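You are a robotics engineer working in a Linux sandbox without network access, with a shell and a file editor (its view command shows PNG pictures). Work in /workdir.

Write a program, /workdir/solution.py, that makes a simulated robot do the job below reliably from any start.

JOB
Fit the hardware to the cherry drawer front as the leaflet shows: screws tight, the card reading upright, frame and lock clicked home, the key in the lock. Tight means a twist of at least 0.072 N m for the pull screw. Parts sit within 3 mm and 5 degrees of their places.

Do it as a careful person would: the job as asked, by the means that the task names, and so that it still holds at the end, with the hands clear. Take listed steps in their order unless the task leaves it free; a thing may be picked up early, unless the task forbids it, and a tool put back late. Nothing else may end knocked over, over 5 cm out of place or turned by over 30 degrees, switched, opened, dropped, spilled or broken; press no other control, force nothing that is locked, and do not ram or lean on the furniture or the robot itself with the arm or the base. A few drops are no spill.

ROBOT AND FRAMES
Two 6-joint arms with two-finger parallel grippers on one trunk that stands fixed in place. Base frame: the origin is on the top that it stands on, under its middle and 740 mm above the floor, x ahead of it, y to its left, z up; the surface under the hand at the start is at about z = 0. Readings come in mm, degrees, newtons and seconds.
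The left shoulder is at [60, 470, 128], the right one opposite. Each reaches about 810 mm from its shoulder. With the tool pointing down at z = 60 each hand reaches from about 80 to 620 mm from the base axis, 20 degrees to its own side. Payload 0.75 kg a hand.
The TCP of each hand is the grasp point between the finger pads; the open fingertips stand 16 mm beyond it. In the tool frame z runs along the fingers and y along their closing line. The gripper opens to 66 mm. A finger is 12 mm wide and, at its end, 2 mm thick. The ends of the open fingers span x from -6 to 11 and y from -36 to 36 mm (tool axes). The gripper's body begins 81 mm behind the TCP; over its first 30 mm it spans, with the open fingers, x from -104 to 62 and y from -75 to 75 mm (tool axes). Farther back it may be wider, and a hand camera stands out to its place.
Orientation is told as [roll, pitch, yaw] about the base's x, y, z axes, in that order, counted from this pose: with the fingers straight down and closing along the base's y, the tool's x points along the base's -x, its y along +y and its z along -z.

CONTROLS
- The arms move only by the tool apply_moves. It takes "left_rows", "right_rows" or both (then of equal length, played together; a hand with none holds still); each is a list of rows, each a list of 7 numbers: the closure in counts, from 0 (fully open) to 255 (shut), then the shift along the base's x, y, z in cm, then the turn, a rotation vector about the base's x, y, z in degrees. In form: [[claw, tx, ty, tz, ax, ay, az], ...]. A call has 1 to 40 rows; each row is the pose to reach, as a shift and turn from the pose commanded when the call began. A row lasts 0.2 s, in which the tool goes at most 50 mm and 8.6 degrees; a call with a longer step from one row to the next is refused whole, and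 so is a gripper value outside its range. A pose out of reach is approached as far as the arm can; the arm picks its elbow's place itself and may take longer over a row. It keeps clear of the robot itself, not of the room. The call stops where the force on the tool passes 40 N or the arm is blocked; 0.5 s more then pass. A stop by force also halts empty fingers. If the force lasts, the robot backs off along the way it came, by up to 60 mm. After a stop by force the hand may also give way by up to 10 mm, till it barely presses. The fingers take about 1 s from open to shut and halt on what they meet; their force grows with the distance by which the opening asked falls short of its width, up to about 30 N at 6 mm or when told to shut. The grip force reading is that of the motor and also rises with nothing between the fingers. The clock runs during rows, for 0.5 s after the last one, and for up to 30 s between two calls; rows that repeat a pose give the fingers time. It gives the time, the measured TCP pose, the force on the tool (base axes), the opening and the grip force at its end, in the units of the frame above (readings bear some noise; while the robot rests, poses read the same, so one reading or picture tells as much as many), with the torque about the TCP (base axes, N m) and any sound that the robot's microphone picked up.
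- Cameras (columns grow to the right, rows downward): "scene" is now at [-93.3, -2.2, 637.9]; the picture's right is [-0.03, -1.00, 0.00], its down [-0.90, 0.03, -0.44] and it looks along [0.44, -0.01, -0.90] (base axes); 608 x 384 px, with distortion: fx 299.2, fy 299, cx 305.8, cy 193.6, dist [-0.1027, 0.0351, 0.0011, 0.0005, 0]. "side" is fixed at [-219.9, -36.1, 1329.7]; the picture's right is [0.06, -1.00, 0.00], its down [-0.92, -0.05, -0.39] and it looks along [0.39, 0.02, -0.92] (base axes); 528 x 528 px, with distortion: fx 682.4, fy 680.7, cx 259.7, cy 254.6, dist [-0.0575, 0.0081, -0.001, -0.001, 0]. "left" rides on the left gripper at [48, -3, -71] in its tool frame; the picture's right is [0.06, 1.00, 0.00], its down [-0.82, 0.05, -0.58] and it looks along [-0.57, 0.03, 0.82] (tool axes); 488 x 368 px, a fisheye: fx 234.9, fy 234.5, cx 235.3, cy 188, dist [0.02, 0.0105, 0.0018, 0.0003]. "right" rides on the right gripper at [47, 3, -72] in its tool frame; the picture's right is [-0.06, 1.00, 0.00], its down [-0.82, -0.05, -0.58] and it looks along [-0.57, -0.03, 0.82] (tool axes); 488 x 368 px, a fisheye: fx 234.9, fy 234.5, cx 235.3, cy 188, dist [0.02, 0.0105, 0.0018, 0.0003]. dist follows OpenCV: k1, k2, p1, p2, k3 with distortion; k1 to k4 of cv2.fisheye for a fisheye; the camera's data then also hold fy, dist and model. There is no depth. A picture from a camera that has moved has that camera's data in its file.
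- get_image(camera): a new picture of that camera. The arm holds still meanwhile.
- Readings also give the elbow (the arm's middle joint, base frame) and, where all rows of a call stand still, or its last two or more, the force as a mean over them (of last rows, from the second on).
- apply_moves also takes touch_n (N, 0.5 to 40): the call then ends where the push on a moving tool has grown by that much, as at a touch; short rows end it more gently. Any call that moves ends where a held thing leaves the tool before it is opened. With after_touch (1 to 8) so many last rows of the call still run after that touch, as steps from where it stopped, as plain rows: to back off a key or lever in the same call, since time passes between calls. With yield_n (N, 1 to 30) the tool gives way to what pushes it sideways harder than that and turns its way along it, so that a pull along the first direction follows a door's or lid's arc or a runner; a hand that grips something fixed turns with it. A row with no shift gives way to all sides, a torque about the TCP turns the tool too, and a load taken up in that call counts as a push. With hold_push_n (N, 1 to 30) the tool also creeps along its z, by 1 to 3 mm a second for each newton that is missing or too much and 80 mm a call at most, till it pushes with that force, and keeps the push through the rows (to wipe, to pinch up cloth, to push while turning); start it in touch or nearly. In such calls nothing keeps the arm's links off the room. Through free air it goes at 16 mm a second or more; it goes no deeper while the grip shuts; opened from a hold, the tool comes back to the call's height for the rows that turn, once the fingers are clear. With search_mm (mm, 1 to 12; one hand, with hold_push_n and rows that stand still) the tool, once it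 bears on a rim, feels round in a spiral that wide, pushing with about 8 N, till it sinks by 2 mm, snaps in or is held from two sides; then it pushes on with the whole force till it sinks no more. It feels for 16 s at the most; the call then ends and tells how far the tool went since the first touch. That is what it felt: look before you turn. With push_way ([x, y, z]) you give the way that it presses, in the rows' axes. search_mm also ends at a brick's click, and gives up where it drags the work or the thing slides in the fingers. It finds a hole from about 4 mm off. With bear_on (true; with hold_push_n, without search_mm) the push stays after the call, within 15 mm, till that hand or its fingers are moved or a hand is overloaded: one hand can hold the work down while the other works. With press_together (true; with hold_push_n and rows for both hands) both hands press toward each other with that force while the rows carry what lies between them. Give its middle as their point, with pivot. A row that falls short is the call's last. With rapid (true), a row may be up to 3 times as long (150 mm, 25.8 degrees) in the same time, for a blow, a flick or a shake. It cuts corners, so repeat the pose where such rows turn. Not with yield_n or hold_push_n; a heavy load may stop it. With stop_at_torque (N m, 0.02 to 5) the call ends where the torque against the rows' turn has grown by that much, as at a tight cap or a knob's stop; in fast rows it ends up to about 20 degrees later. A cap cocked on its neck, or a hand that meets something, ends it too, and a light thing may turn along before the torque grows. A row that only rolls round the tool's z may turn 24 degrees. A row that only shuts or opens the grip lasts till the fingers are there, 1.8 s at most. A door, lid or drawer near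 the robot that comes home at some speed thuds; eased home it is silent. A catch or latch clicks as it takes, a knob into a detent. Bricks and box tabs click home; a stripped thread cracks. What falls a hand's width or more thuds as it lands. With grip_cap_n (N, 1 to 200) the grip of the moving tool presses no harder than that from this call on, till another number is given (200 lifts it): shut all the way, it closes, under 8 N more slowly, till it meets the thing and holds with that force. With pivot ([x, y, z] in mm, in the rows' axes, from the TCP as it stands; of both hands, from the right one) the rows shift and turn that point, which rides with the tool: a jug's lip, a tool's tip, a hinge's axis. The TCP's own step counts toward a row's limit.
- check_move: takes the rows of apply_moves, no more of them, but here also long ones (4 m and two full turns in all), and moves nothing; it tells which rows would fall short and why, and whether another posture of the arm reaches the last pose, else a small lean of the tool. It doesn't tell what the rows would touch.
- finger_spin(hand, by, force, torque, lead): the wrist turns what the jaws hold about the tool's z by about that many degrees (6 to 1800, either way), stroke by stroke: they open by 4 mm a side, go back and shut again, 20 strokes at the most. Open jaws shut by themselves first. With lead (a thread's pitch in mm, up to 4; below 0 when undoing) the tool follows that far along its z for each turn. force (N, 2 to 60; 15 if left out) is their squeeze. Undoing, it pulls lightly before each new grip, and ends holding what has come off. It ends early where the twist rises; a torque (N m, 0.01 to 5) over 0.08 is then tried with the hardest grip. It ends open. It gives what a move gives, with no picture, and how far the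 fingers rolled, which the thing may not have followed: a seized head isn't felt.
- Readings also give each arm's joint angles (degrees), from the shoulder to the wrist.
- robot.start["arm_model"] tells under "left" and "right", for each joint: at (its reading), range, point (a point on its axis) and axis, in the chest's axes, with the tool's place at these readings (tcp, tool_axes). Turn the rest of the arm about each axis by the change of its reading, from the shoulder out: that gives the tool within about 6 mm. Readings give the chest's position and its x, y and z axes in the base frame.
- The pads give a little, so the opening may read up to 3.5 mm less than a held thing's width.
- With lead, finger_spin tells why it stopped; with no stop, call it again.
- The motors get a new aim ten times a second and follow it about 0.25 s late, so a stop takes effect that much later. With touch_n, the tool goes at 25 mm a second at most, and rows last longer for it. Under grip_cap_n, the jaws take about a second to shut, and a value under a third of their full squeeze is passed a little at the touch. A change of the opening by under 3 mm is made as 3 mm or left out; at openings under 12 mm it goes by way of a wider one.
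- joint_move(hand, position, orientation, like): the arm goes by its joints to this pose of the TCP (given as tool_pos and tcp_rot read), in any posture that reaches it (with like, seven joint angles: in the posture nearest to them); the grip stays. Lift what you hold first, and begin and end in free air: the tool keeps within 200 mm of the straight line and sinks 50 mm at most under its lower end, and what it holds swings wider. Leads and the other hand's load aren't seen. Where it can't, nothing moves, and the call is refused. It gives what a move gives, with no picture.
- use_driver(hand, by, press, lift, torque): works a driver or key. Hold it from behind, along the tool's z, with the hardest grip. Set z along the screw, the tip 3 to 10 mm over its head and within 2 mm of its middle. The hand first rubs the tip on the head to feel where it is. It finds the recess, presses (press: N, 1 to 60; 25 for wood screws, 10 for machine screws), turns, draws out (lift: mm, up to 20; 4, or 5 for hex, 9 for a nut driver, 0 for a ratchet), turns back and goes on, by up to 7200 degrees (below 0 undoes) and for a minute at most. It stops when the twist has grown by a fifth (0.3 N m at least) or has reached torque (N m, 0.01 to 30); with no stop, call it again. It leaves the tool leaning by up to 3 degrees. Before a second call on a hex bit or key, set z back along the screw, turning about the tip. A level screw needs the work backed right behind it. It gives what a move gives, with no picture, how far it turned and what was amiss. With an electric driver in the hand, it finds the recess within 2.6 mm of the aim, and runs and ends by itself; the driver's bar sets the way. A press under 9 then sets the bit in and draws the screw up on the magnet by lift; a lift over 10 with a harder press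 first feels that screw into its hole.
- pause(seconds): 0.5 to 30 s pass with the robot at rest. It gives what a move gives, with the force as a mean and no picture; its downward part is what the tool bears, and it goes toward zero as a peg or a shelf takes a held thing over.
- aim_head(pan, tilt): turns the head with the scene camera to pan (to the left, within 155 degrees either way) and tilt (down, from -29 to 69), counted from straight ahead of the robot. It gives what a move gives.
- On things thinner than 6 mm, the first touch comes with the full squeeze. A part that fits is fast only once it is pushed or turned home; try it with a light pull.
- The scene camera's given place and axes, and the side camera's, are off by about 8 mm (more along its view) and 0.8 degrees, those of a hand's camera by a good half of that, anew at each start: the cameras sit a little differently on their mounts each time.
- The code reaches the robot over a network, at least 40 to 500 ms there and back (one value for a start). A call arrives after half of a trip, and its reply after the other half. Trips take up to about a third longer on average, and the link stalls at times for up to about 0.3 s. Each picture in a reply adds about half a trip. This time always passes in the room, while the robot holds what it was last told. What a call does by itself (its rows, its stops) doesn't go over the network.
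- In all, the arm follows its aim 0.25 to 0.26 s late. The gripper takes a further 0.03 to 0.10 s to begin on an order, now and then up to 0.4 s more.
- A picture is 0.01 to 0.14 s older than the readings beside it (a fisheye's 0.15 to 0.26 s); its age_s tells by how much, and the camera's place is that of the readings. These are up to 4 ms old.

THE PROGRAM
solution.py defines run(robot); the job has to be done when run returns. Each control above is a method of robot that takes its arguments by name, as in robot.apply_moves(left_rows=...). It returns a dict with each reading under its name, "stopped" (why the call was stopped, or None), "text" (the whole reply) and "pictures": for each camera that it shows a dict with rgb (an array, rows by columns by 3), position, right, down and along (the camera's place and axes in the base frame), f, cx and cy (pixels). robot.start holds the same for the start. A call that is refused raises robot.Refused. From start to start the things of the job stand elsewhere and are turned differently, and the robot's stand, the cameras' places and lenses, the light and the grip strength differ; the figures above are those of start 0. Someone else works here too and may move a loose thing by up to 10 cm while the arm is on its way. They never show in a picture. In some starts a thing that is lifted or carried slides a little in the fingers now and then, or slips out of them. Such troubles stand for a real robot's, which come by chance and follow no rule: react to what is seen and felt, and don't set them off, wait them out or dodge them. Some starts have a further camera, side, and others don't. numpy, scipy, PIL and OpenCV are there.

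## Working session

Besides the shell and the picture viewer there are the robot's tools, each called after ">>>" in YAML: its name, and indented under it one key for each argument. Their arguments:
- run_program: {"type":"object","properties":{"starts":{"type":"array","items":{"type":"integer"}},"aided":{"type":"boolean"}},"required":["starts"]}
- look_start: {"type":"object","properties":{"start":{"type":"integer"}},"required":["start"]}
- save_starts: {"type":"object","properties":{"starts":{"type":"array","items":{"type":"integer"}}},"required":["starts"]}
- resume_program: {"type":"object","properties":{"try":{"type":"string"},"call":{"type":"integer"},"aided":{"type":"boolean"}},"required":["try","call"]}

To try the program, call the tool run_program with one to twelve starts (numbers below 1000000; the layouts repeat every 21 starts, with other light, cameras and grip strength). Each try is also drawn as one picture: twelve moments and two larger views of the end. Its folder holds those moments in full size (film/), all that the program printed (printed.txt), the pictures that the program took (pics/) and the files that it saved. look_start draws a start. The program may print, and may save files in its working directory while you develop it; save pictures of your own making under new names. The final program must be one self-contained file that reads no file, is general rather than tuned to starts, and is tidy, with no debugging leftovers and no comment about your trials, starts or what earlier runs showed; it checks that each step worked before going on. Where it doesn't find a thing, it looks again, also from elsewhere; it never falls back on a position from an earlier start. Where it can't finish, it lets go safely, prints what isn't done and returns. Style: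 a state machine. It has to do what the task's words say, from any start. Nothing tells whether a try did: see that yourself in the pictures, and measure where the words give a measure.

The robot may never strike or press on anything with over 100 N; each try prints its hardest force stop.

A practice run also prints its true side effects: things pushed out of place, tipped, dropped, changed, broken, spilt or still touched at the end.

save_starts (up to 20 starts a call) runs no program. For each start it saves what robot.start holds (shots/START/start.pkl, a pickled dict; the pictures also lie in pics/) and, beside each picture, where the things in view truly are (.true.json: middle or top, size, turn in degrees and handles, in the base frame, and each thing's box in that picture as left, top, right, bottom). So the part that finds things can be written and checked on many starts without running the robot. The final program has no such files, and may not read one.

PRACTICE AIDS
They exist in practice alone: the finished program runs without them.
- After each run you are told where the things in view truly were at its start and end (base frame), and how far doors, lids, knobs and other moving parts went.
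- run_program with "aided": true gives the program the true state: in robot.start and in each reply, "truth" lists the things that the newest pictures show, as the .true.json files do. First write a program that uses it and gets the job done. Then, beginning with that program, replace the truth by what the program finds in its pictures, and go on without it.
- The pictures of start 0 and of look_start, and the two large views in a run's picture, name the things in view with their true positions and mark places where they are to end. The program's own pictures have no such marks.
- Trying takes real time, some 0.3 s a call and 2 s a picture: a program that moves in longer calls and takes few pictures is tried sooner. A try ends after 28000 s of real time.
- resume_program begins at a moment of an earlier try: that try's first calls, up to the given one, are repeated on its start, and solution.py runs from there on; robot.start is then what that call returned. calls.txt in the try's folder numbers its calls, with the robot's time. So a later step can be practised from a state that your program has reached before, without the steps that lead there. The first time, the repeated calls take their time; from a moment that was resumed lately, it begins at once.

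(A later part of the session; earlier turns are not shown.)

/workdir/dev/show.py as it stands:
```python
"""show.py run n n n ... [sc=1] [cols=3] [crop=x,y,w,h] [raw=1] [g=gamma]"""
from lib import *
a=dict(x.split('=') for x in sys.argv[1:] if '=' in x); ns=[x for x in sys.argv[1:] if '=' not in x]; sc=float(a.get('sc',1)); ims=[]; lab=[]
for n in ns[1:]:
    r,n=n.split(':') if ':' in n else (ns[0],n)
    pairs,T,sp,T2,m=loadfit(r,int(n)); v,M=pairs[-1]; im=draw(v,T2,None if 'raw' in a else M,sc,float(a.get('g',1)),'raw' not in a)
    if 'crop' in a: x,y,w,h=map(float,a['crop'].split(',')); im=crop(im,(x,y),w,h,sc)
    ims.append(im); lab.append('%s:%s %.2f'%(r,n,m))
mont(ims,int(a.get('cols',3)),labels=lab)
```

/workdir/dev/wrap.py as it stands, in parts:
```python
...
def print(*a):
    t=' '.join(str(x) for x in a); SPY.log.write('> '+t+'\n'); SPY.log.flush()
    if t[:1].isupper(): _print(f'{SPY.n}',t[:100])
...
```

```bash
cd /workdir/dev && python3 show.py 061.28 663 671 676 681 686 691 696 701 706 sc=4 cols=5 crop=244,150,90,120 g=.7; awk '/=== take key/{f=1} f' ../runs/061_start28/log.txt | grep "held\|   off\|===" | cut -c1-90 | sed -n 1,60p
```

```text
=== take key after call 569 t=903.0
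> held [-0.1  -0.28 -1.78] [-0.07  0.07  0.06] 0.6666666666666666
> held [ 0.02 -0.06 -1.78] [ 0.2  -0.   -0.02] 0.7619047619047619
=== carry key after call 585 t=927.7
> held [ 0.05 -0.15 -0.31] [ 0.15 -0.03  0.02] 1.0
>    off [ 2.86  4.19 65.48  2.32 -2.69  1.76]
> held [ 0.   -0.11 -0.31] [ 0.13  0.01 -0.  ] 1.0
>    off [ 0.13 -1.19 34.71 -0.41  0.3   0.13]
=== insert key after call 589 t=936.5
> held [-0.19 -0.28 -4.13] [-0.09  0.15  0.09] 0.8571428571428571
>    off [-0.2  -0.36 17.25  0.02 -0.19  0.  ]
> held [ 0.13 -0.13 -0.5 ] [ 0.15 -0.1   0.02] 0.9523809523809523
>    off [ 0.65  0.47 23.65  0.63 -0.49 -0.17]
> held [ 0.11 -0.18 -0.5 ] [ 0.06 -0.09  0.1 ] 0.9523809523809523
>    off [ 0.39  0.9  19.26  0.27 -0.38  0.  ]
> held [ 0.03 -0.14 -3.19] [ 0.03 -0.03  0.02] 0.9047619047619048
>    off [ 0.35 -0.22 16.6  -0.07 -0.41 -0.  ]
> held [-0.09 -0.37 -4.94] [-0.23  0.06  0.06] 0.7619047619047619
>    off [-0.17 -0.02 17.46  0.01 -0.33 -0.11]
> held [-0.14 -0.31 -8.72] [-0.16  0.11  0.01] 1.0
>    off [ 0.08 -0.59 16.58  0.12 -0.26 -0.13]
> held [ -0.12  -0.67 -12.01] [-0.01  0.1   0.01] 0.6190476190476191
>    off [-0.23 -0.41 17.23  0.6  -0.15 -0.16]
> held [  0.06  -0.99 -15.12] [-0.03 -0.05  0.09] 0.5714285714285714
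>    off [ 0.34 -0.44 16.85  0.67 -0.29 -0.18]
> held [  0.05  -2.08 -14.58] [-0.13 -0.03  0.16] 0.6190476190476191
>    off [ 0.1  -0.63 16.08  0.67 -0.23 -0.14]
> held [  0.14  -1.36 -12.31] [-0.16 -0.11  0.06] 0.5714285714285714
>    off [ 0.35 -0.58 16.37  0.43 -0.31 -0.35]
> held [-0.03 -0.11 -4.82] [-0.04  0.02  0.01] 0.5238095238095238
>    off [-0.85 -0.06 17.85  0.54 -0.28  0.01]
> held [-0.15 -0.89 -7.82] [-0.11  0.13  0.02] 0.5714285714285714
>    off [-0.31 -0.75 17.47  0.5  -0.17 -0.08]
> held [ -0.15  -1.12 -10.91] [-0.14  0.13  0.04] 0.6666666666666666
>    off [ 0.22 -0.36 16.68  0.74 -0.06 -0.38]
> held [  0.04  -1.67 -15.37] [-0.21 -0.02  0.13] 0.8095238095238095
>    off [ 0.52 -0.47 15.5   0.71 -0.25 -0.07]
> held [  0.17  -1.16 -21.75] [-0.09 -0.14  0.19] 0.6190476190476191
>    off [ 0.84 -0.07 14.81  0.88 -0.33 -0.12]
> held [ -0.04  -0.43 -26.6 ] [-0.03  0.03  0.02] 0.6666666666666666
>    off [ 0.02 -0.62 17.14  0.86 -0.15 -0.34]
> held [ -0.32  -0.27 -31.2 ] [-0.05  0.26 -0.08] 0.8095238095238095
>    off [-0.22 -0.14 16.44  0.83  0.1  -0.33]
> held [ -0.24  -0.31 -34.54] [-0.03  0.2  -0.06] 0.6190476190476191
>    off [-0.2   0.02 17.14  0.88  0.03 -0.34]
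> held [ -0.17  -0.35 -36.98] [-0.07  0.14 -0.02] 0.6190476190476191
>    off [-0.03 -0.06 16.43  0.8   0.01 -0.34]
> held [  0.48  -1.08 -35.76] [-0.05 -0.39  0.22] 0.8571428571428571
>    off [ 0.34 -0.5  15.53  0.7  -0.53 -0.07]
> held [  0.48  -1.08 -35.76] [-0.05 -0.39  0.22] 0.38095238095238093
>    off [-0.1   0.43  9.56  0.62 -0.47 -0.06]
> held [  0.48  -1.08 -35.76] [-0.05 -0.39  0.22] 0.0
>    off [ 0.36 -0.11  4.74  0.31 -0.55 -0.25]
> held [  0.48  -1.08 -35.76] [-0.05 -0.39  0.22] 0.0
>    off [ 0.76 -0.17  1.59  0.16 -0.6  -0.12]
> held [  0.48  -1.08 -35.76] [-0.05 -0.39  0.22] 0.0
>    off [ 1.25  0.41 -1.67  0.1  -0.59 -0.2 ]
=== let_go key after call 666 t=1035.8
=== check key after call 669 t=1041.1
=== recover key after call 670 t=1041.1
```

View /tmp/m.png

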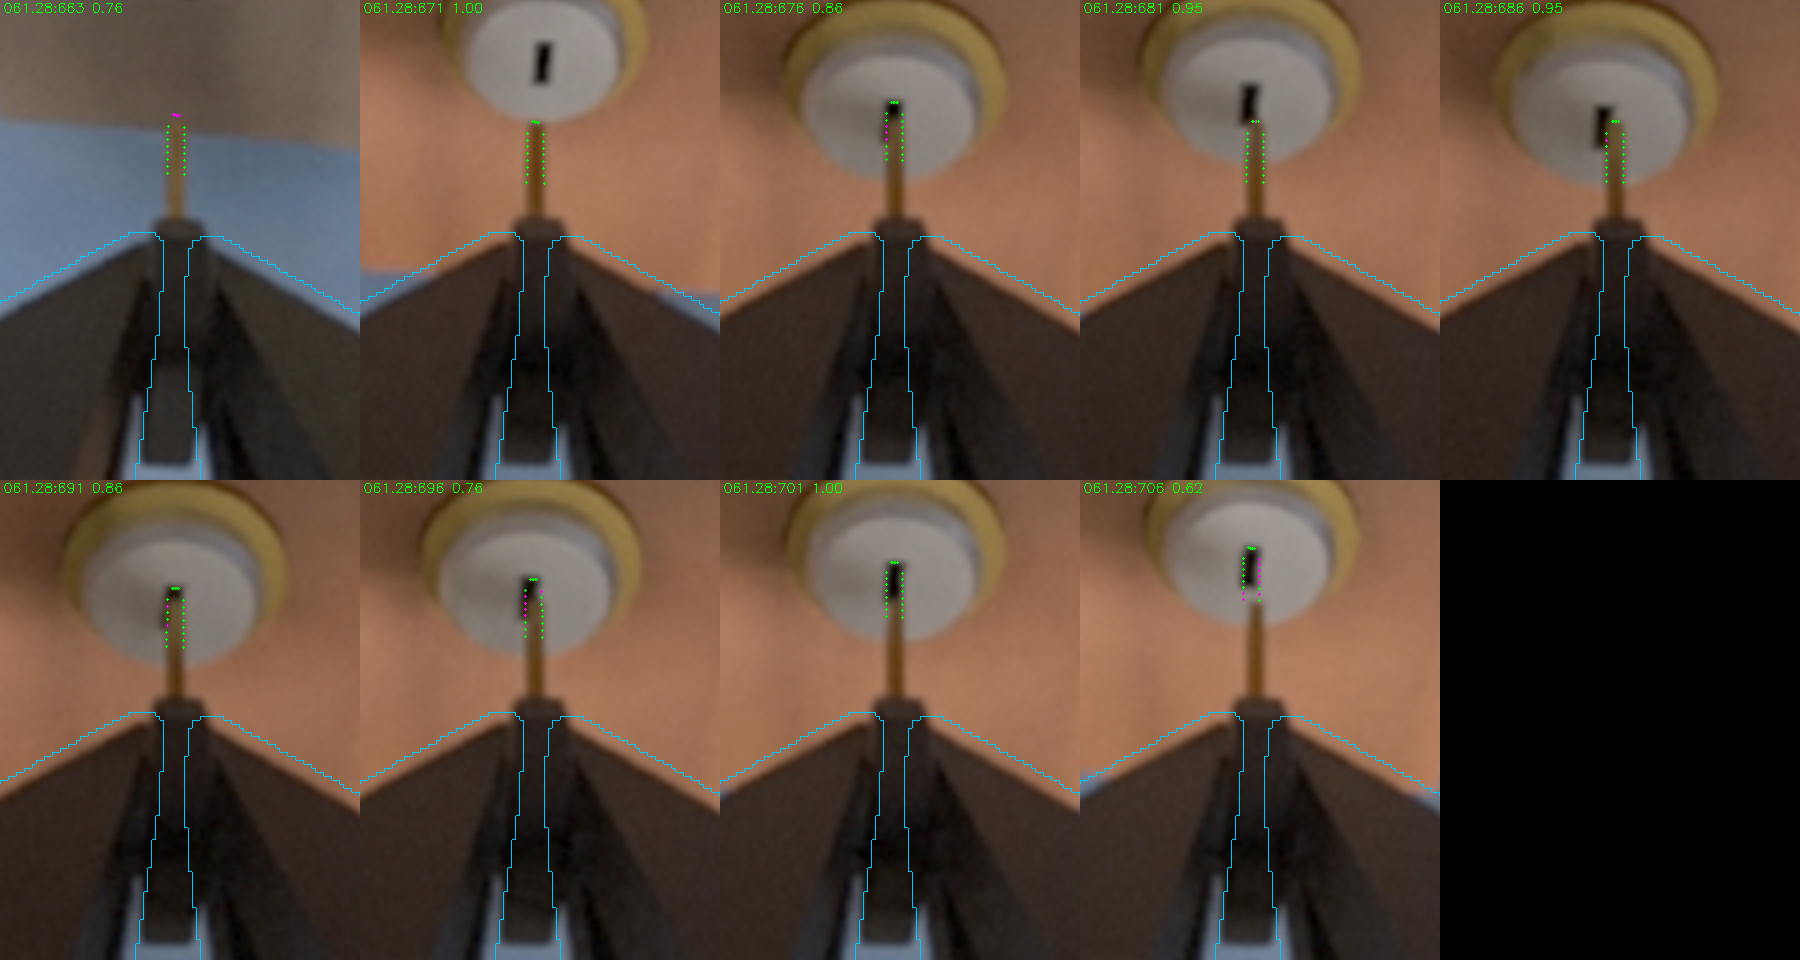

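```bash
cd /workdir/dev && for s in 27 28 29 30 31 32 33 34 35 36 37 38; do echo "== $s: $(grep -h '^> width' ../runs/061_start$s/log.txt | awk '{printf "%s ",$3}')"; done; for s in 31 37; do awk '/=== take key/{f=1} f' ../runs/061_start$s/log.txt | grep "> grasp \[\|> width\|truth\|apply_moves" | head -22 | tail -12| cut -c1-200; done
```

```text
== 27: 27.2 10.2 8.0 8.0 37.4 47.0 28.8 22.4 4.8 4.8 4.8 
== 28: 27.3 10.1 7.8 7.8 37.4 47.2 28.9 22.2 5.1 
== 29: 27.4 10.3 8.0 8.0 37.6 47.1 28.9 22.4 0.0 22.8 0.0 
== 30: 27.2 10.4 7.8 8.1 37.5 47.0 28.8 22.4 5.0 
== 31: 27.2 10.3 7.8 7.8 37.7 47.1 28.9 22.4 0.0 4.8 
== 32: 27.3 10.4 7.9 7.8 37.6 47.1 47.1 28.9 22.6 5.0 
== 33: 27.2 10.3 7.7 7.9 37.6 47.0 28.8 22.3 4.9 
== 34: 27.2 10.4 7.8 7.8 37.6 47.0 28.8 22.4 4.8 0.0 
== 35: 27.4 10.4 7.9 7.9 37.4 47.2 29.2 22.7 5.0 
== 36: 27.3 10.2 7.8 7.8 
== 37: 27.2 10.4 7.8 7.8 37.7 47.0 28.8 22.4 0.0 4.8 
== 38: 27.4 10.4 7.9 7.9 37.4 47.2 28.8 22.3 5.0 0.0 0.0 
533 821.4 apply_moves [] l [320.0, 181.7, 67.1] [-1.0, -25.1, -84.0] F[-7.3, 5.3, 20.9] w24.1 g1.4  
534 823.7 apply_moves [] l [319.7, 182.6, 66.2] [-1.0, -24.8, -84.2] F[-4.9, 1.9, 19.7] w23.8 g0.5  
535 825.7 apply_moves [] l [319.7, 182.3, 66.2] [-0.4, -24.8, -85.5] F[-7.7, 6.1, 21.0] w23.9 g0.6  
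536 827.7 apply_moves [] l [319.9, 182.4, 66.2] [-0.6, -24.7, -84.8] F[-6.4, 3.9, 19.2] w24.1 g1.0  
537 829.8 apply_moves [] l [319.1, 181.8, 66.3] [-0.8, -24.9, -85.1] F[-3.7, 1.9, 20.1] w23.7 g0.0  
> grasp [-14.8    4.58 -18.98]
539 831.6 apply_moves [('grip_cap_n', 200)] l [315.7, 186.6, 52.9] [-2.0, -22.7, -85.2] F[1.3, -2.3, 5.9] w0.0 g25.5  
> width 0.0
> truth [316. 187.  53.] [('drawer key', [296.0, 191.0, 25.0], -86.0, 8)]
540 832.8 apply_moves [('grip_cap_n', 200)] l [315.7, 186.7, 52.1] [-1.9, -22.5, -85.4] F[1.6, -0.8, 5.3] w10.0 g0.1  
541 834.8 apply_moves [] l [315.1, 187.5, 78.9] [-2.6, -22.4, -84.9] F[4.1, -3.2, -1.2] w10.0 g0.2  
542 836.5 apply_moves [] l [313.1, 188.8, 121.3] [-4.0, -22.2, -83.2] F[-0.2, -0.9, -2.7] w24.1 g0.0  
> grasp [ 3.3  29.35 -3.76]
555 850.4 apply_moves [('grip_cap_n', 200)] l [266.3, 181.5, 46.0] [-2.2, -24.4, -87.4] F[2.2, -1.5, -1.6] w0.0 g26.1  
> width 0.0
> truth [266. 182.  46.] [('drawer key', [237.0, 187.0, 25.0], -90.0, 5)]
556 851.6 apply_moves [('grip_cap_n', 200)] l [266.2, 181.0, 45.8] [-2.4, -24.7, -86.9] F[5.1, -4.3, 3.2] w9.9 g0.0  
557 853.6 apply_moves [] l [265.9, 182.5, 71.2] [-2.4, -23.9, -87.4] F[0.6, 0.7, -6.3] w9.9 g0.1  
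558 855.4 apply_moves [] l [238.0, 176.5, 119.5] [-1.0, -22.8, -84.9] F[1.4, 1.3, -5.4] w23.9 g0.1  
560 857.2 apply_moves [] l [237.3, 184.8, 91.6] [-1.6, -23.7, -86.0] F[-2.5, 2.3, -0.1] w23.9 g0.1  
562 859.1 apply_moves [] l [239.8, 185.1, 66.5] [-1.5, -23.8, -86.1] F[-2.4, 2.6, -1.3] w23.9 g0.0  
564 860.9 apply_moves [] l [240.2, 186.2, 55.2] [-0.9, -23.8, -85.7] F[-2.0, 2.7, -0.9] w23.9 g0.0  
565 862.9 apply_moves [] l [240.0, 186.3, 50.5] [-0.5, -24.1, -85.9] F[0.8, -1.6, 2.9] w23.9 g0.0  
> grasp [-0.1  -0.92 -0.55]
```

```bash
cd /workdir/dev && python3 - <<'EOF'
import re,glob,collections
for d in sorted(glob.glob('/workdir/runs/061_start*')):
    c=collections.OrderedDict(); last=0; pst=None; tk=collections.Counter()
    for l in open(d+'/log.txt'):
        m=re.match(r'=== (\S+) (.*) after call (\d+)',l)
        if m:
            n=int(m[3])
            if pst: c[pst[1]]=c.get(pst[1],0)+n-last
            pst=(m[1],m[2]); last=n
            if m[1]=='tuck': tk[m[2]]+=1
    print(d[-2:],' '.join(f'{k[:6]}={v}'+(f'(t{tk[k]})' if tk[k] else '') for k,v in c.items()))
EOF
```

```text
27 None=25 plate=55 pull=43 near s=49 far sc=43 tighte=91 card=68(t2) frame=53 ring=61(t2) lock=51 key=370
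28 None=25 plate=38 pull=49 near s=45 far sc=125 tighte=84 card=68(t2) frame=36 ring=43 lock=56 key=189
29 None=26 plate=36 pull=78 near s=45 far sc=67 tighte=84 card=58(t2) frame=58 ring=49(t1) lock=165
30 None=25 plate=31 pull=61 near s=47 far sc=48 tighte=92 card=48 frame=59 ring=30 lock=53 key=213
31 None=25 plate=39 pull=41 near s=37 far sc=54 tighte=83 card=57 frame=39 ring=85(t2) lock=59 key=67
32 None=26 plate=32 pull=41 near s=37 far sc=48 tighte=96 card=53(t1) frame=56 ring=60(t2) lock=48 key=106
33 None=30 plate=41 pull=58 near s=38 far sc=57 tighte=112 card=49(t1) frame=38 ring=54(t1) lock=56 key=173
34 None=26 plate=30 pull=51 near s=45 far sc=42 tighte=86 card=61(t2) frame=77 ring=43(t1) lock=49 key=184
35 None=26 plate=43 pull=98 near s=46 far sc=58 tighte=90 card=61 frame=61 ring=51(t1) lock=65 key=275
36 None=29 plate=38 pull=45 near s=57 far sc=63 tighte=76
37 None=27 plate=54 pull=46 near s=46 far sc=71 tighte=83 card=54(t2) frame=48 ring=53(t2) lock=58 key=125
38 None=26 plate=61 pull=44 near s=48 far sc=83 tighte=87 card=63(t2) frame=47 ring=67(t2) lock=51 key=165
```

```bash
cd /workdir/dev && for s in 31 37; do awk '/=== take key/{f=1} f' ../runs/061_start$s/log.txt | grep "fit\|lean\|grasp\|truth" | head -34 | cut -c1-160; done
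```

```text
> grasp gap 330.5027122115729 spin -43.17527293925011 [-5.47  0.   40.04] [  0. -20.   0.]
   fit543 locate match 0.80 d [ 0.85 -1.2  -0.37] [-0.2  -0.08  0.44] at [389.63 250.84  -0.78] yaw -84.98 tilt [0.2  0.09]
> lean [ 2.38 -3.11 -0.04]
> grasp gap 327.2917906315259 spin -46.109600011085774 [-5.47  0.   40.04] [  0. -20.   0.]
   fit544 locate match 0.75 d [-0.35  0.19 -0.01] [ 0.17 -0.14 -0.23] at [394.94 248.82  -0.37] yaw -85.21 tilt [-0.18  0.13]
> lean [ 2.5  -2.92 -0.05]
   fit545 locate match 0.74 d [0.09 0.51 0.58] [-0.04  0.    0.22] at [393.57 250.33   0.08] yaw -84.99 tilt [0.04 0.  ]
> lean [ 2.5  -2.96 -0.04]
   fit546 locate match 0.76 d [-0.1   0.33  0.3 ] [ 0.05 -0.   -0.06] at [393.94 250.45   0.44] yaw -85.05 tilt [-0.05 -0.  ]
> lean [ 2.5  -2.91 -0.05]
> grasp [-14.8    4.58 -18.98]
> truth [316. 187.  53.] [('drawer key', [296.0, 191.0, 25.0], -86.0, 8)]
> grasp gap 326.52917827779515 spin -46.519624905546095 [-5.47  0.   40.04] [  0. -20.   0.]
   fit547 locate match 1.00 d [-5.03 -8.57  6.01] [0.67 0.52 0.86] at [378.93 254.2    6.37] yaw -84.19 tilt [-0.62 -0.58]
> lean [ 1.92 -2.3  -0.04]
> grasp gap 331.32363029777736 spin -43.50846098341083 [-5.47  0.   40.04] [  0. -20.   0.]
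   fit548 locate match 1.00 d [ 0.16 -0.28  0.09] [0.4  0.12 0.49] at [377.28 254.34   5.11] yaw -83.70 tilt [-0.38 -0.16]
> lean [ 1.76 -1.92 -0.05]
   fit549 locate match 0.98 d [ 0.95  0.39 -0.07] [0.18 0.2  0.26] at [377.04 254.69   4.34] yaw -83.44 tilt [-0.15 -0.21]
> lean [ 1.54 -1.76 -0.05]
   fit550 locate match 0.97 d [ 1.45  0.41 -0.12] [-0.03  0.03  0.09] at [377.29 254.56   3.77] yaw -83.35 tilt [ 0.03 -0.03]
> lean [ 1.51 -1.79 -0.05]
> grasp [ 0.2  -0.38 -0.06]
   fit551 feel match 0.43 d [-0.05 -0.91 -1.06] [-0.15  0.05  0.05] at [296.96 185.2   19.78] yaw -83.24 tilt [ 1.27 -0.58]
   fit552 feel match 0.43 d [ 0.11 -0.94  2.75] [-0.14 -0.09  0.05] at [296.94 185.04  19.58] yaw -83.25 tilt [ 1.25 -0.44]
   fit553 feel match 0.48 d [ 0.18 -0.98  4.48] [-0.12 -0.15  0.05] at [296.87 184.98  17.32] yaw -83.24 tilt [ 1.21 -0.38]
   fit554 feel match 1.00 d [-0.   -0.07 -0.08] [ 0.1   0.   -0.01] at [297.77 185.28  63.32] yaw -83.49 tilt [ 1.05 -0.77]
   fit555 feel match 1.00 d [ 0.15 -0.07  3.71] [ 0.11 -0.12 -0.01] at [297.78 185.13  63.11] yaw -83.49 tilt [ 1.02 -0.65]
   fit556 feel match 0.33 d [-0.02 -0.14  0.  ] [-0.04  0.01 -0.  ] at [297.54 185.4   55.41] yaw -83.48 tilt [ 1.18 -0.77]
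   fit557 feel match 1.00 d [ 0.04 -0.12 -0.24] [-0.01 -0.03  0.03] at [383.    20.04  75.43] yaw -5.06 tilt [0.24 0.06]
   fit558 feel match 1.00 d [ 0.2  -0.13  3.55] [-0.01 -0.16  0.03] at [383.15  20.02  75.22] yaw -5.06 tilt [0.11 0.07]
   fit559 feel match 0.38 d [ 0.03 -0.14  0.  ] [-0.01 -0.02  0.02] at [382.95  20.02  67.67] yaw -5.08 tilt [0.25 0.05]
   fit560 locate match 0.89 d [0.7  3.36 1.11] [-0.31  1.36 -1.66] at [264.36  -1.49   2.28] yaw -4.68 tilt [1.38 0.22]
> lean [ 1.73 -3.17 -0.03]
> grasp gap 385.4649635451147 spin -38.741575693040176 [-5.47  0.   40.04] [  0. -20.   0.]
   fit545 locate match 0.79 d [ 1.   -0.74 -0.15] [-0.2  -0.24  0.66] at [339.97 238.66   1.35] yaw -88.11 tilt [0.19 0.25]
> lean [ 4.53 -2.46 -0.03]
> grasp gap 381.3442425294342 spin -42.787251872621226 [-5.47  0.   40.04] [  0. -20.   0.]
   fit546 locate match 0.76 d [-1.28  1.3   0.69] [ 0.18 -0.03 -0.14] at [346.16 239.14   2.6 ] yaw -88.24 tilt [-0.18  0.02]
> lean [ 4.55 -2.28 -0.03]
   fit547 locate match 0.75 d [-0.7   0.97  0.75] [ 0.22 -0.04 -0.27] at [349.9  238.5    3.11] yaw -88.51 tilt [-0.22  0.03]
> lean [ 4.59 -2.06 -0.04]
   fit548 locate match 0.63 d [ 0.76 -0.42 -0.07] [ 0.02  0.01 -0.19] at [356.74 237.96   2.73] yaw -88.71 tilt [-0.02 -0.01]
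   fit549 locate match 0.88 d [ 0.67 -2.77  0.99] [1.95 1.25 0.41] at [319.96 236.05   3.79] yaw -86.13 tilt [-1.87 -1.37]
> lean [ 3.21 -0.19 -0.09]
> grasp [ 3.3  29.35 -3.76]
> truth [266. 182.  46.] [('drawer key', [237.0, 187.0, 25.0], -90.0, 5)]
> grasp gap 378.45853085458816 spin -34.77929571995395 [-5.47  0.   40.04] [  0. -20.   0.]
   fit550 locate match 1.00 d [-4.06  1.89  5.12] [-1.02 -0.43 -1.06] at [316.94 241.97   5.88] yaw -87.17 tilt [0.99 0.49]
> lean [ 3.7  -1.18 -0.07]
> grasp gap 387.6954956391397 spin -37.919841808792114 [-5.47  0.   40.04] [  0. -20.   0.]
   fit551 locate match 0.98 d [-0.03 -0.26  0.59] [0.19 0.04 0.37] at [321.54 244.6    8.42] yaw -86.79 tilt [-0.19 -0.05]
> lean [ 3.65 -0.99 -0.07]
   fit552 locate match 0.97 d [ 0.29 -0.36  0.1 ] [0.39 0.14 0.3 ] at [322.34 245.79   8.19] yaw -86.49 tilt [-0.38 -0.16]
> lean [ 3.49 -0.61 -0.08]
   fit553 locate match 0.94 d [ 0.64  0.31 -0.13] [0.21 0.11 0.36] at [322.21 246.5    7.34] yaw -86.13 tilt [-0.21 -0.13]
> lean [ 3.36 -0.41 -0.09]
> grasp [-0.1  -0.92 -0.55]
   fit554 feel match 0.48 d [-0.02  0.01 -0.  ] [0.03 0.02 0.05] at [236.66 185.63  17.9 ] yaw -86.21 tilt [ 1.27 -1.23]
   fit555 feel match 0.24 d [-0.01  0.11  0.  ] [0.02 0.01 0.01] at [236.67 185.71  13.9 ] yaw -86.24 tilt [ 1.27 -1.22]
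   fit556 feel match 0.00 d [0. 0. 0.] [ 0. -0. -0.] at [236.47 185.78   9.91] yaw -86.25 tilt [ 1.29 -1.21]
   fit557 feel match 0.95 d [-0.01  0.06  0.74] [0.   0.01 0.09] at [235.49 187.72  61.78] yaw -86.03 tilt [ 1.63 -2.09]
   fit558 feel match 0.57 d [-0.04  0.13 -0.  ] [0.06 0.03 0.07] at [235.42 187.93  57.04] yaw -86.05 tilt [ 1.58 -2.12]
   fit559 feel match 0.29 d [-0.01  0.17 -0.  ] [0.02 0.01 0.01] at [235.36 188.05  53.05] yaw -86.11 tilt [ 1.62 -2.09]
   fit560 feel match 0.90 d [-0.06  0.04  0.04] [0.04 0.05 0.12] at [370.03  38.82  79.22] yaw 18.07 tilt [-0.25 -0.  ]
   fit561 feel match 0.90 d [0.09 0.06 3.83] [ 0.04 -0.08  0.12] at [370.17  38.89  79.01] yaw 18.08 tilt [-0.37 -0.04]
   fit562 feel match 0.38 d [-0.03  0.11 -0.  ] [0.01 0.02 0.06] at [370.08  38.89  71.18] yaw 18.01 tilt [-0.28  0.02]
   fit563 locate match 0.91 d [ 5.27 -6.75  1.14] [0.57 2.75 3.31] at [262.36 -23.37   3.99] yaw 17.27 tilt [2.8  0.19]
```

```bash
cd /workdir/dev && python3 show.py 061.31 543 546 547 061.37:545 061.37:548 061.37:549 sc=1.3 cols=3 g=.7
```

```text
(no output)
```

View /tmp/m.png

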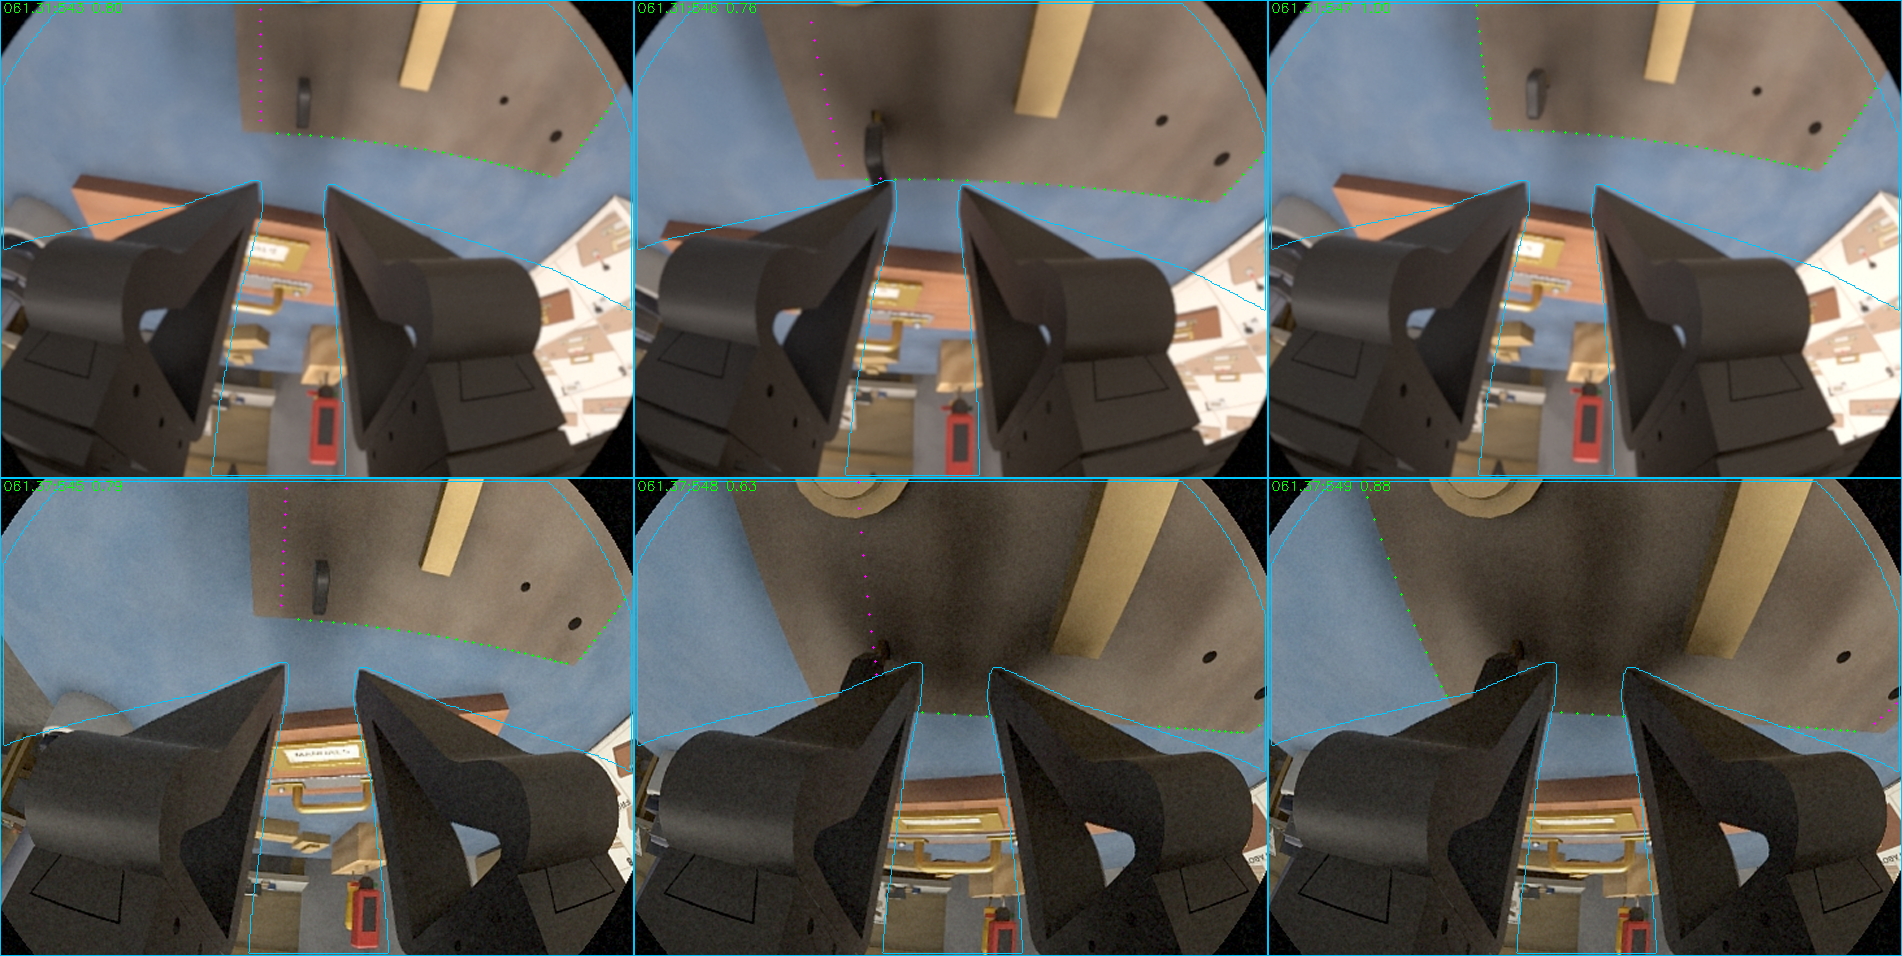

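```bash
cd /workdir/dev && cat ms.py | head -20; python3 ms.py 061 2>&1 | head -60
```

```text
"""ms.py run : match statistics by caller/state/part"""
import sys,glob,re,collections,numpy as np
S=collections.defaultdict(list)
for r in sys.argv[1].split(','):
 for d in sorted(glob.glob(f'/workdir/runs/{int(r):03d}_start*')):
  for l in open(d+'/log.txt'):
    m=re.match(r'=== (\S+) (.*) after',l)
    if m: st,pt=m[1],m[2]
    m=re.match(r'   fit(\d+) (\S+) match (\S+)',l)
    if m and re.search(sys.argv[2],f'{m[2]} {st} {pt}'): S[m[2],st,pt.split()[-1]].append((float(m[3]),f"{r}.{d.split('start')[1]}:{m[1]}"))
for k,v in S.items():
    v.sort(); print(*k,len(v),'med %.2f'%np.median([a for a,_ in v]),' '.join(f'{a:.2f}@{b}' for a,b in v[:int(sys.argv[3]) if len(sys.argv)>3 else 2]))
Traceback (most recent call last):
  File "/workdir/dev/ms.py", line 10, in <module>
    if m and re.search(sys.argv[2],f'{m[2]} {st} {pt}'): S[m[2],st,pt.split()[-1]].append((float(m[3]),f"{r}.{d.split('start')[1]}:{m[1]}"))
                       ~~~~~~~~^^^
IndexError: list index out of range
```

```bash
cd /workdir/dev && awk '/=== take lock/{f=1} f' ../runs/061_start29/log.txt | grep -v "get_image\|lean\|locate" | cut -c1-175 | sed -n 1,70p
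```

```text
=== take lock after call 501 t=821.5
502 821.5 check_move [] l None None FNone wNone gNone  ['every row is in reach']
> grasp gap 475.4233269418845 spin -2.1762659116050997 [ 0.  0. 12.] [0. 0. 0.]
503 825.6 apply_moves [] l [167.0, 301.1, 108.5] [1.7, -1.3, -60.9] F[2.7, -5.7, -3.4] w42.2 g0.1  
   fit554 find_part match 0.77 d [-0.04  0.07 -0.02] [-0.    0.   -0.03] at [168.74 302.33  20.54] yaw -60.73 tilt [ 0. -0.]
505 825.6 check_move [] l None None FNone wNone gNone  ['every row is in reach']
> grasp gap 475.3239401672803 spin -2.126258157969005 [ 0.  0. 12.] [0. 0. 0.]
506 828.1 apply_moves [] l [169.5, 301.3, 73.1] [1.7, -1.7, -60.8] F[1.9, -2.0, 1.5] w42.2 g0.0  
   fit556 find_part match 0.70 d [-0.    0.01 -0.02] [-0.    0.   -0.13] at [168.79 302.17  21.16] yaw -60.93 tilt [ 0. -0.]
508 830.1 apply_moves [] l [169.5, 300.7, 48.4] [1.4, -2.0, -60.8] F[4.8, -5.2, 4.8] w42.2 g0.0  
   fit558 find_part match 0.87 d [-0.    0.01 -0.02] [0.   0.01 0.13] at [168.83 302.41  21.19] yaw -60.80 tilt [ 0.   -0.01]
510 832.1 apply_moves [] l [170.5, 301.0, 39.1] [1.4, -1.6, -60.4] F[0.2, -1.4, 2.7] w42.2 g0.1  
511 834.0 apply_moves [] l [170.1, 302.7, 37.6] [1.4, -1.5, -60.3] F[-0.4, 0.3, 4.1] w42.2 g0.1  
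512 835.7 apply_moves [] l [168.6, 301.9, 37.7] [1.4, -1.5, -60.4] F[-0.3, 0.4, -1.0] w42.2 g0.1  
513 837.8 apply_moves [] l [168.8, 301.7, 33.5] [1.4, -2.0, -60.4] F[-0.1, -2.8, 3.5] w42.2 g0.1  
   fit560 find_part match 0.93 d [ 0.02  0.01 -0.03] [0.   0.01 0.26] at [168.88 302.27  21.01] yaw -60.73 tilt [ 0.   -0.01]
> grasp [-0.46 -0.35 -0.49]
515 839.6 apply_moves [('grip_cap_n', 200)] l [168.6, 302.0, 33.3] [1.4, -1.9, -60.4] F[-0.1, -0.9, 5.0] w22.4 g26.0  
> width 22.4
516 842.0 apply_moves [] l [168.5, 302.4, 38.0] [1.4, -0.6, -60.4] F[-1.9, 1.2, -9.3] w22.4 g26.2  
517 844.3 apply_moves [] l [167.5, 301.3, 48.6] [1.3, -0.7, -60.3] F[1.7, -0.8, 2.4] w0.0 g18.2 stopped in row 7 (left hand): the held thing left the tool; the commanded pose 
> truth [168. 301.  49.] [('drawer lock', [170.0, 311.0, 18.0], -68.0, 17), ('screw block', [160.0, -301.0, 15.0], -94.0, 0), ('tool block', [453.0, -319.0, 35.0], -84.0, 0)]
> Trouble in take: the left arm was stopped: stopped in row 7 (left hand): the held thing left the tool
=== recover lock after call 517 t=844.3
518 846.3 apply_moves [] l [167.3, 301.9, 77.0] [1.1, -0.2, -60.3] F[0.3, -0.2, -5.5] w0.0 g18.2  
519 848.2 apply_moves [('grip_cap_n', 200)] l [167.7, 302.0, 77.2] [1.1, -0.3, -60.3] F[2.6, -2.5, -2.4] w66.1 g0.0  
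=== seek lock after call 519 t=848.2
520 849.9 apply_moves [] l [160.5, 313.5, 127.6] [1.6, -1.0, -60.2] F[4.1, -4.8, -2.7] w66.1 g0.0  
   fit561 hunt match 0.00 d [0. 0. 0.] [0. 0. 0.] at [134.93 226.46  18.  ] yaw -85.66 tilt [0. 0.]
> hunt [176.   300.94   7.57] -67.40671237887662 [13.7   8.16] 1.0
=== take lock after call 521 t=849.9
522 849.9 check_move [] l None None FNone wNone gNone  ['every row is in reach']
> grasp gap 474.2648489209902 spin -26.8192922942836 [ 0.  0. 12.] [0. 0. 0.]
523 853.8 apply_moves [] l [178.7, 303.4, 99.1] [-14.0, -3.3, -67.1] F[-1.0, 2.3, -0.8] w33.8 g0.2  
   fit562 find_part match 1.00 d [-3.54 -1.62 -2.17] [ 0.93 -0.94  0.58] at [172.65 303.28   5.8 ] yaw -66.76 tilt [12.51  8.67]
   fit563 find_part match 1.00 d [ 0.22 -0.06 -1.08] [ 0.39 -1.28  1.8 ] at [172.56 303.66   6.9 ] yaw -68.64 tilt [12.88  9.22]
525 853.8 check_move [] l None None FNone wNone gNone  ['every row is in reach']
> grasp gap 478.848780027366 spin -25.64130804871391 [ 0.  0. 12.] [0. 0. 0.]
526 856.2 apply_moves [] l [186.6, 311.2, 62.4] [-13.5, -4.4, -66.1] F[4.5, -4.8, 3.3] w33.8 g0.0  
   fit564 find_part match 0.93 d [ 1.66 -2.11  3.17] [-1.38 -2.04  1.55] at [172.14 301.44   9.49] yaw -65.24 tilt [12.86 11.05]
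   fit565 find_part match 0.93 d [-1.05 -0.11  2.6 ] [-1.42 -1.79  1.53] at [172.14 301.09   8.95] yaw -65.27 tilt [13.   10.84]
528 858.2 apply_moves [] l [179.7, 306.4, 41.6] [-15.1, -6.0, -64.2] F[-1.0, -1.0, 2.3] w33.8 g0.0  
   fit566 find_part match 0.90 d [0.23 0.17 2.29] [ 2.24 -0.93 -1.15] at [172.9  301.75  11.65] yaw -66.22 tilt [10.49 11.01]
   fit567 find_part match 0.90 d [-0.73  0.17  2.22] [ 2.34 -1.12 -3.03] at [172.91 301.71  11.57] yaw -65.05 tilt [10.32 11.04]
530 860.2 apply_moves [] l [178.2, 305.8, 35.4] [-12.6, -7.5, -65.2] F[4.0, 1.9, 14.0] w33.4 g0.0  
531 862.1 apply_moves [] l [178.2, 305.8, 35.4] [-12.6, -7.5, -65.2] F[-0.6, 0.5, 9.6] w33.1 g0.0  
532 864.0 apply_moves [] l [178.2, 305.8, 35.4] [-12.6, -7.6, -65.2] F[-0.7, -1.0, 8.0] w33.1 g0.0  
533 865.9 apply_moves [] l [178.3, 305.7, 35.3] [-12.4, -7.5, -65.0] F[-3.2, 3.9, 10.3] w33.1 g0.0  
534 867.8 apply_moves [] l [178.3, 305.7, 35.3] [-12.4, -7.5, -65.0] F[-2.3, -0.3, 10.0] w33.1 g0.0  
535 870.1 apply_moves [] l [179.0, 304.1, 35.2] [-12.1, -7.9, -65.0] F[-4.8, 9.0, 26.0] w32.7 g0.0  
536 872.4 apply_moves [] l [180.0, 303.5, 35.0] [-12.1, -7.7, -64.8] F[0.6, 7.6, 27.4] w32.7 g0.1  
537 874.7 apply_moves [] l [181.5, 302.1, 34.9] [-12.1, -7.8, -64.9] F[1.9, 4.5, 26.3] w32.7 g0.1  
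538 877.0 apply_moves [] l [182.7, 302.2, 35.2] [-12.0, -7.8, -64.9] F[4.2, 2.9, 19.2] w33.1 g0.1  
539 878.7 apply_moves [] l [182.3, 302.5, 35.3] [-11.7, -8.9, -65.2] F[4.4, 0.5, 21.0] w33.4 g0.0  
540 880.4 apply_moves [] l [182.2, 302.4, 35.5] [-11.6, -8.8, -65.1] F[-4.8, 5.7, 9.4] w33.8 g0.0  
541 882.1 apply_moves [] l [182.2, 302.2, 35.5] [-11.7, -8.8, -64.7] F[1.3, 2.5, 16.8] w33.8 g0.1  
   fit568 find_part match 0.93 d [ 0.29 -1.43  2.09] [0.94 0.31 0.69] at [172.14 301.33  14.04] yaw -65.41 tilt [ 9.79 10.35]
   fit569 find_part match 0.93 d [-1.02  0.55  2.36] [ 0.94  0.48 -2.55] at [172.1  301.53  14.29] yaw -62.59 tilt [ 9.93 10.15]
> grasp [-5.54  4.28 -4.64]
543 883.9 apply_moves [('grip_cap_n', 200)] l [181.4, 300.7, 34.7] [-12.1, -8.9, -64.3] F[1.9, -2.5, 7.7] w0.0 g20.0  
> width 0.0
> truth [181. 301.  35.] [('drawer lock', [166.0, 317.0, 16.0], -57.0, 2), ('screw block', [160.0, -301.0, 15.0], -94.0, 0), ('tool block', [453.0, -319.0, 35.0], -84.0, 0)]
> Trouble in take: the fingers missed the lock
=== recover lock after call 543 t=883.9
544 886.0 apply_moves [('grip_cap_n', 200)] l [181.8, 300.5, 34.8] [-12.1, -9.0, -64.3] F[0.5, 0.8, 1.8] w9.9 g0.1  
545 888.1 apply_moves [] l [176.9, 305.3, 58.6] [-12.5, -7.4, -64.7] F[-4.6, 3.7, -7.3] w9.9 g0.1  
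=== seek lock after call 545 t=888.1
546 890.4 apply_moves [] l [166.1, 313.6, 128.6] [1.7, -1.6, -65.7] F[0.1, -2.9, -5.2] w65.7 g0.1  
   fit570 hunt match 0.00 d [ 0. -0.  0.] [ 0.  0. -0.] at [133.14 235.14  18.  ] yaw -90.41 tilt [0. 0.]
> hunt [168.11 308.8    5.89] -81.67076669675465 [-10.75   5.78] 0.9666666666666667
```

```bash
cd /workdir/dev && grep "feel_driver\|> driver\|===\|Trouble" ../runs/061_start36/log.txt | awk '/=== fetch_driver/{f=1} f' | cut -c1-150 | head -36; echo; grep -A14 "=== drive" ../runs/061_start33/log.txt | grep -v get_image| cut -c1-170 | head -24; grep -B3 "Trouble in return" ../runs/061_start33/log.txt | cut -c1-250
```

```text
=== fetch_driver tightening after call 232 t=352.1
   fit302 feel_driver match 0.92 d [-1.97  0.01 -0.03] [ 0.13  0.58 -0.21] at [ 433.6  -343.05    6.43] yaw -109.73 tilt [-0.34 -0.49]
   fit303 feel_driver match 0.93 d [-0.01 -0.15  0.45] [-0.04 -0.    0.32] at [ 433.46 -343.      7.37] yaw -109.41 tilt [-0.31 -0.5 ]
> driver [ -2.75   2.25 164.7 ] 0.9264705882352942
=== aim_bit tightening after call 248 t=390.1
   fit305 feel_driver match 0.92 d [ 0.04  0.   -0.05] [-0.   -0.02 -0.05] at [211.7  -48.89  92.82] yaw 0.46 tilt [-0.24 -0.39]
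   fit306 feel_driver match 0.93 d [-0.02  0.    0.54] [0.   0.01 0.02] at [211.68 -48.89  92.86] yaw 0.48 tilt [-0.23 -0.39]
> driver [ -2.75   2.23 164.71] 0.9264705882352942
   fit308 feel_driver match 0.92 d [ 0.11  0.02 -0.05] [ 0.01 -0.04  0.08] at [211.82 -57.62  54.8 ] yaw 2.65 tilt [0.27 0.18]
   fit309 feel_driver match 0.93 d [-0.01  0.    0.06] [0.   0.   0.05] at [211.81 -57.62  54.85] yaw 2.70 tilt [0.27 0.17]
> driver [ -2.77   2.12 164.71] 0.9264705882352942
=== drive tightening after call 262 t=419.8
=== aim_bit tightening after call 273 t=440.8
   fit321 feel_driver match 0.91 d [ 0.03  0.06 -0.04] [-0.05  0.02 -1.52] at [330.09 -45.47  90.52] yaw 1.36 tilt [ 0.2  -0.22]
   fit322 feel_driver match 0.91 d [-0.01 -0.03  0.06] [-0.01  0.01 -0.25] at [330.08 -45.5   90.58] yaw 1.11 tilt [ 0.21 -0.21]
> driver [ -2.8    2.11 164.69] 0.9104477611940298
   fit324 feel_driver match 0.92 d [-0.1  -0.19 -0.1 ] [-0.03  0.01  1.46] at [334.42 -51.22  46.19] yaw 4.88 tilt [0.71 0.74]
   fit325 feel_driver match 0.93 d [-0.08 -0.07  0.11] [-0.02  0.02  0.19] at [334.35 -51.3   46.3 ] yaw 5.07 tilt [0.73 0.76]
> driver [ -2.54   2.29 164.68] 0.9253731343283582
=== drive tightening after call 285 t=461.1
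=== return_driver tightening after call 295 t=480.1
   fit336 feel_driver match 0.95 d [-0.05 -0.37 -0.07] [-0.16  0.03 -0.35] at [335.13 -43.34  80.02] yaw 3.57 tilt [-0.01  0.04]
   fit337 feel_driver match 0.86 d [ 0.04  0.12 -0.64] [ 0.03 -0.01 -0.2 ] at [335.16 -43.22  79.38] yaw 3.37 tilt [-0.02  0.01]
> driver [ -2.3    2.32 165.39] 0.8611111111111112
   fit338 feel_driver match 0.94 d [-0.2  -0.05 -0.02] [0.   0.06 0.57] at [ 432.87 -342.44   98.08] yaw -108.75 tilt [-0.61 -0.44]
   fit339 feel_driver match 0.53 d [-0.1  -0.27  0.68] [0.11 0.02 1.09] at [ 433.2  -342.36   90.76] yaw -107.66 tilt [-0.72 -0.42]
> Trouble in return_driver: the right camera does not show the screwdriver clearly
=== recover tightening after call 300 t=496.1
=== return_driver tightening after call 300 t=496.1
   fit340 feel_driver match 0.92 d [-0.09  0.03 -0.03] [0.02 0.03 0.42] at [ 432.92 -342.57   98.07] yaw -108.90 tilt [-0.62 -0.4 ]
   fit341 feel_driver match 0.52 d [ 0.02 -0.27  0.74] [ 0.14 -0.05  1.87] at [ 433.21 -342.61   90.81] yaw -107.03 tilt [-0.74 -0.32]
> Trouble in return_driver: the right camera does not show the screwdriver clearly
=== recover tightening after call 301 t=496.1
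=== return_driver tightening after call 301 t=496.1
   fit342 feel_driver match 0.91 d [-0.07  0.04 -0.02] [0.02 0.02 0.41] at [ 432.91 -342.59   98.08] yaw -108.91 tilt [-0.61 -0.4 ]
   fit343 feel_driver match 0.52 d [-0.13 -0.19  0.63] [0.13 0.03 0.81] at [ 433.32 -342.51   90.71] yaw -108.10 tilt [-0.75 -0.38]

=== drive tightening after call 251 t=471.6
252 474.4 apply_moves [] r [204.6, -43.3, 200.8] [-2.2, 1.0, 90.4] F[3.5, 10.4, 7.3] w41.6 g32.7  
253 476.9 apply_moves [] r [204.5, -43.4, 200.2] [-2.3, 0.6, 90.5] F[2.4, 5.9, 6.0] w41.6 g32.4  
254 479.2 apply_moves [] r [205.0, -43.4, 199.3] [-2.1, 0.5, 90.5] F[2.1, 11.0, 15.6] w41.6 g32.6  
255 481.5 apply_moves [] r [205.3, -43.0, 198.1] [-2.0, 0.5, 90.5] F[-2.5, -5.1, 1.9] w41.6 g32.9  
256 483.7 apply_moves [] r [205.5, -44.0, 195.3] [-1.9, 0.1, 90.8] F[4.1, 11.0, 13.4] w41.6 g33.0  
257 485.9 apply_moves [] r [205.4, -44.0, 195.1] [-1.9, 0.2, 92.8] F[-2.6, -4.7, 3.0] w41.6 g32.6  ['heard: click']
   fit309 locate match 0.89 d [-0.48  0.05  0.1 ] [ 0.03  0.01 -0.09] at [261.2  -17.62  -0.63] yaw 1.27 tilt [ 0.01 -0.03]
> lean [-0.63  1.1  -0.  ]
   fit310 gauge match 0.62 d [ 0.22 -0.13 -0.09] [ 0.19  0.34 -0.  ] at [-60.4  -32.76  31.67] yaw 2.36 tilt [ 0.46 -1.17]
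> bit [-60.4  -32.76  31.67] [ 0.46 -1.17]
> sunk [-3.64 -2.44  0.34  0.54] click
259 488.7 apply_moves [] r [205.4, -43.9, 195.2] [-1.9, 0.2, 93.0] F[1.0, 4.2, -6.2] w41.6 g32.9  
260 491.4 apply_moves [] r [205.4, -44.2, 202.9] [-2.0, 0.1, 93.0] F[4.7, 13.5, -3.2] w41.6 g32.3  
--
=== drive tightening after call 282 t=538.6
283 541.4 apply_moves [] r [205.3, -42.3, 201.5] [-2.1, 0.6, 90.7] F[-0.5, -2.6, -6.8] w41.6 g32.9  
284 543.3 apply_moves [] r [205.4, -41.7, 200.2] [-2.1, 0.5, 90.7] F[-0.1, 1.5, -2.1] w41.6 g33.1  
285 545.5 apply_moves [] r [205.6, -41.9, 195.0] [-1.8, 0.8, 91.4] F[-0.2, -0.1, 9.6] w41.6 g32.6  
286 547.9 apply_moves [] r [205.2, -41.7, 194.9] [-1.9, 0.9, 92.7] F[2.1, 3.9, 10.9] w41.6 g33.3  ['heard: click']
   fit323 locate match 0.87 d [-0.09  0.17 -0.09] [ 0.02  0.02 -0.  ] at [262.19 -17.35  -1.07] yaw 1.34 tilt [ 0.02 -0.02]
> lean [-0.63  1.12 -0.01]
   fit324 gauge match 0.81 d [-0.03 -0.04  0.  ] [0.01 0.02 0.  ] at [-60.6  -34.29  26.17] yaw 1.90 tilt [-0.01  0.03]
> bit [-60.6  -34.29  26.17] [-0.01  0.03]
> driver [  2.38   0.23 168.94] 0.8775510204081632
319 618.7 apply_moves [] r [329.9, -51.2, 251.0] [-1.1, 1.4, 86.7] F[-18.0, -27.1, -20.0] w41.6 g33.2 stopped in row 6 (right hand): the force on the tool passed its limit at 40 N (the readings are from after the stop); the commanded pose is now the 
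> truth [330. -51. 251.] [('cross screwdriver', [461.0, -293.0, 101.0], -59.0, 1), ('electric cross screwdriver', [329.0, -57.0, 236.0], -3.0, 2)]
> Trouble in return_driver: the right arm was stopped: stopped in row 6 (right hand): the force on the tool passed its limit at 40 N (the readings are from after the stop)
```

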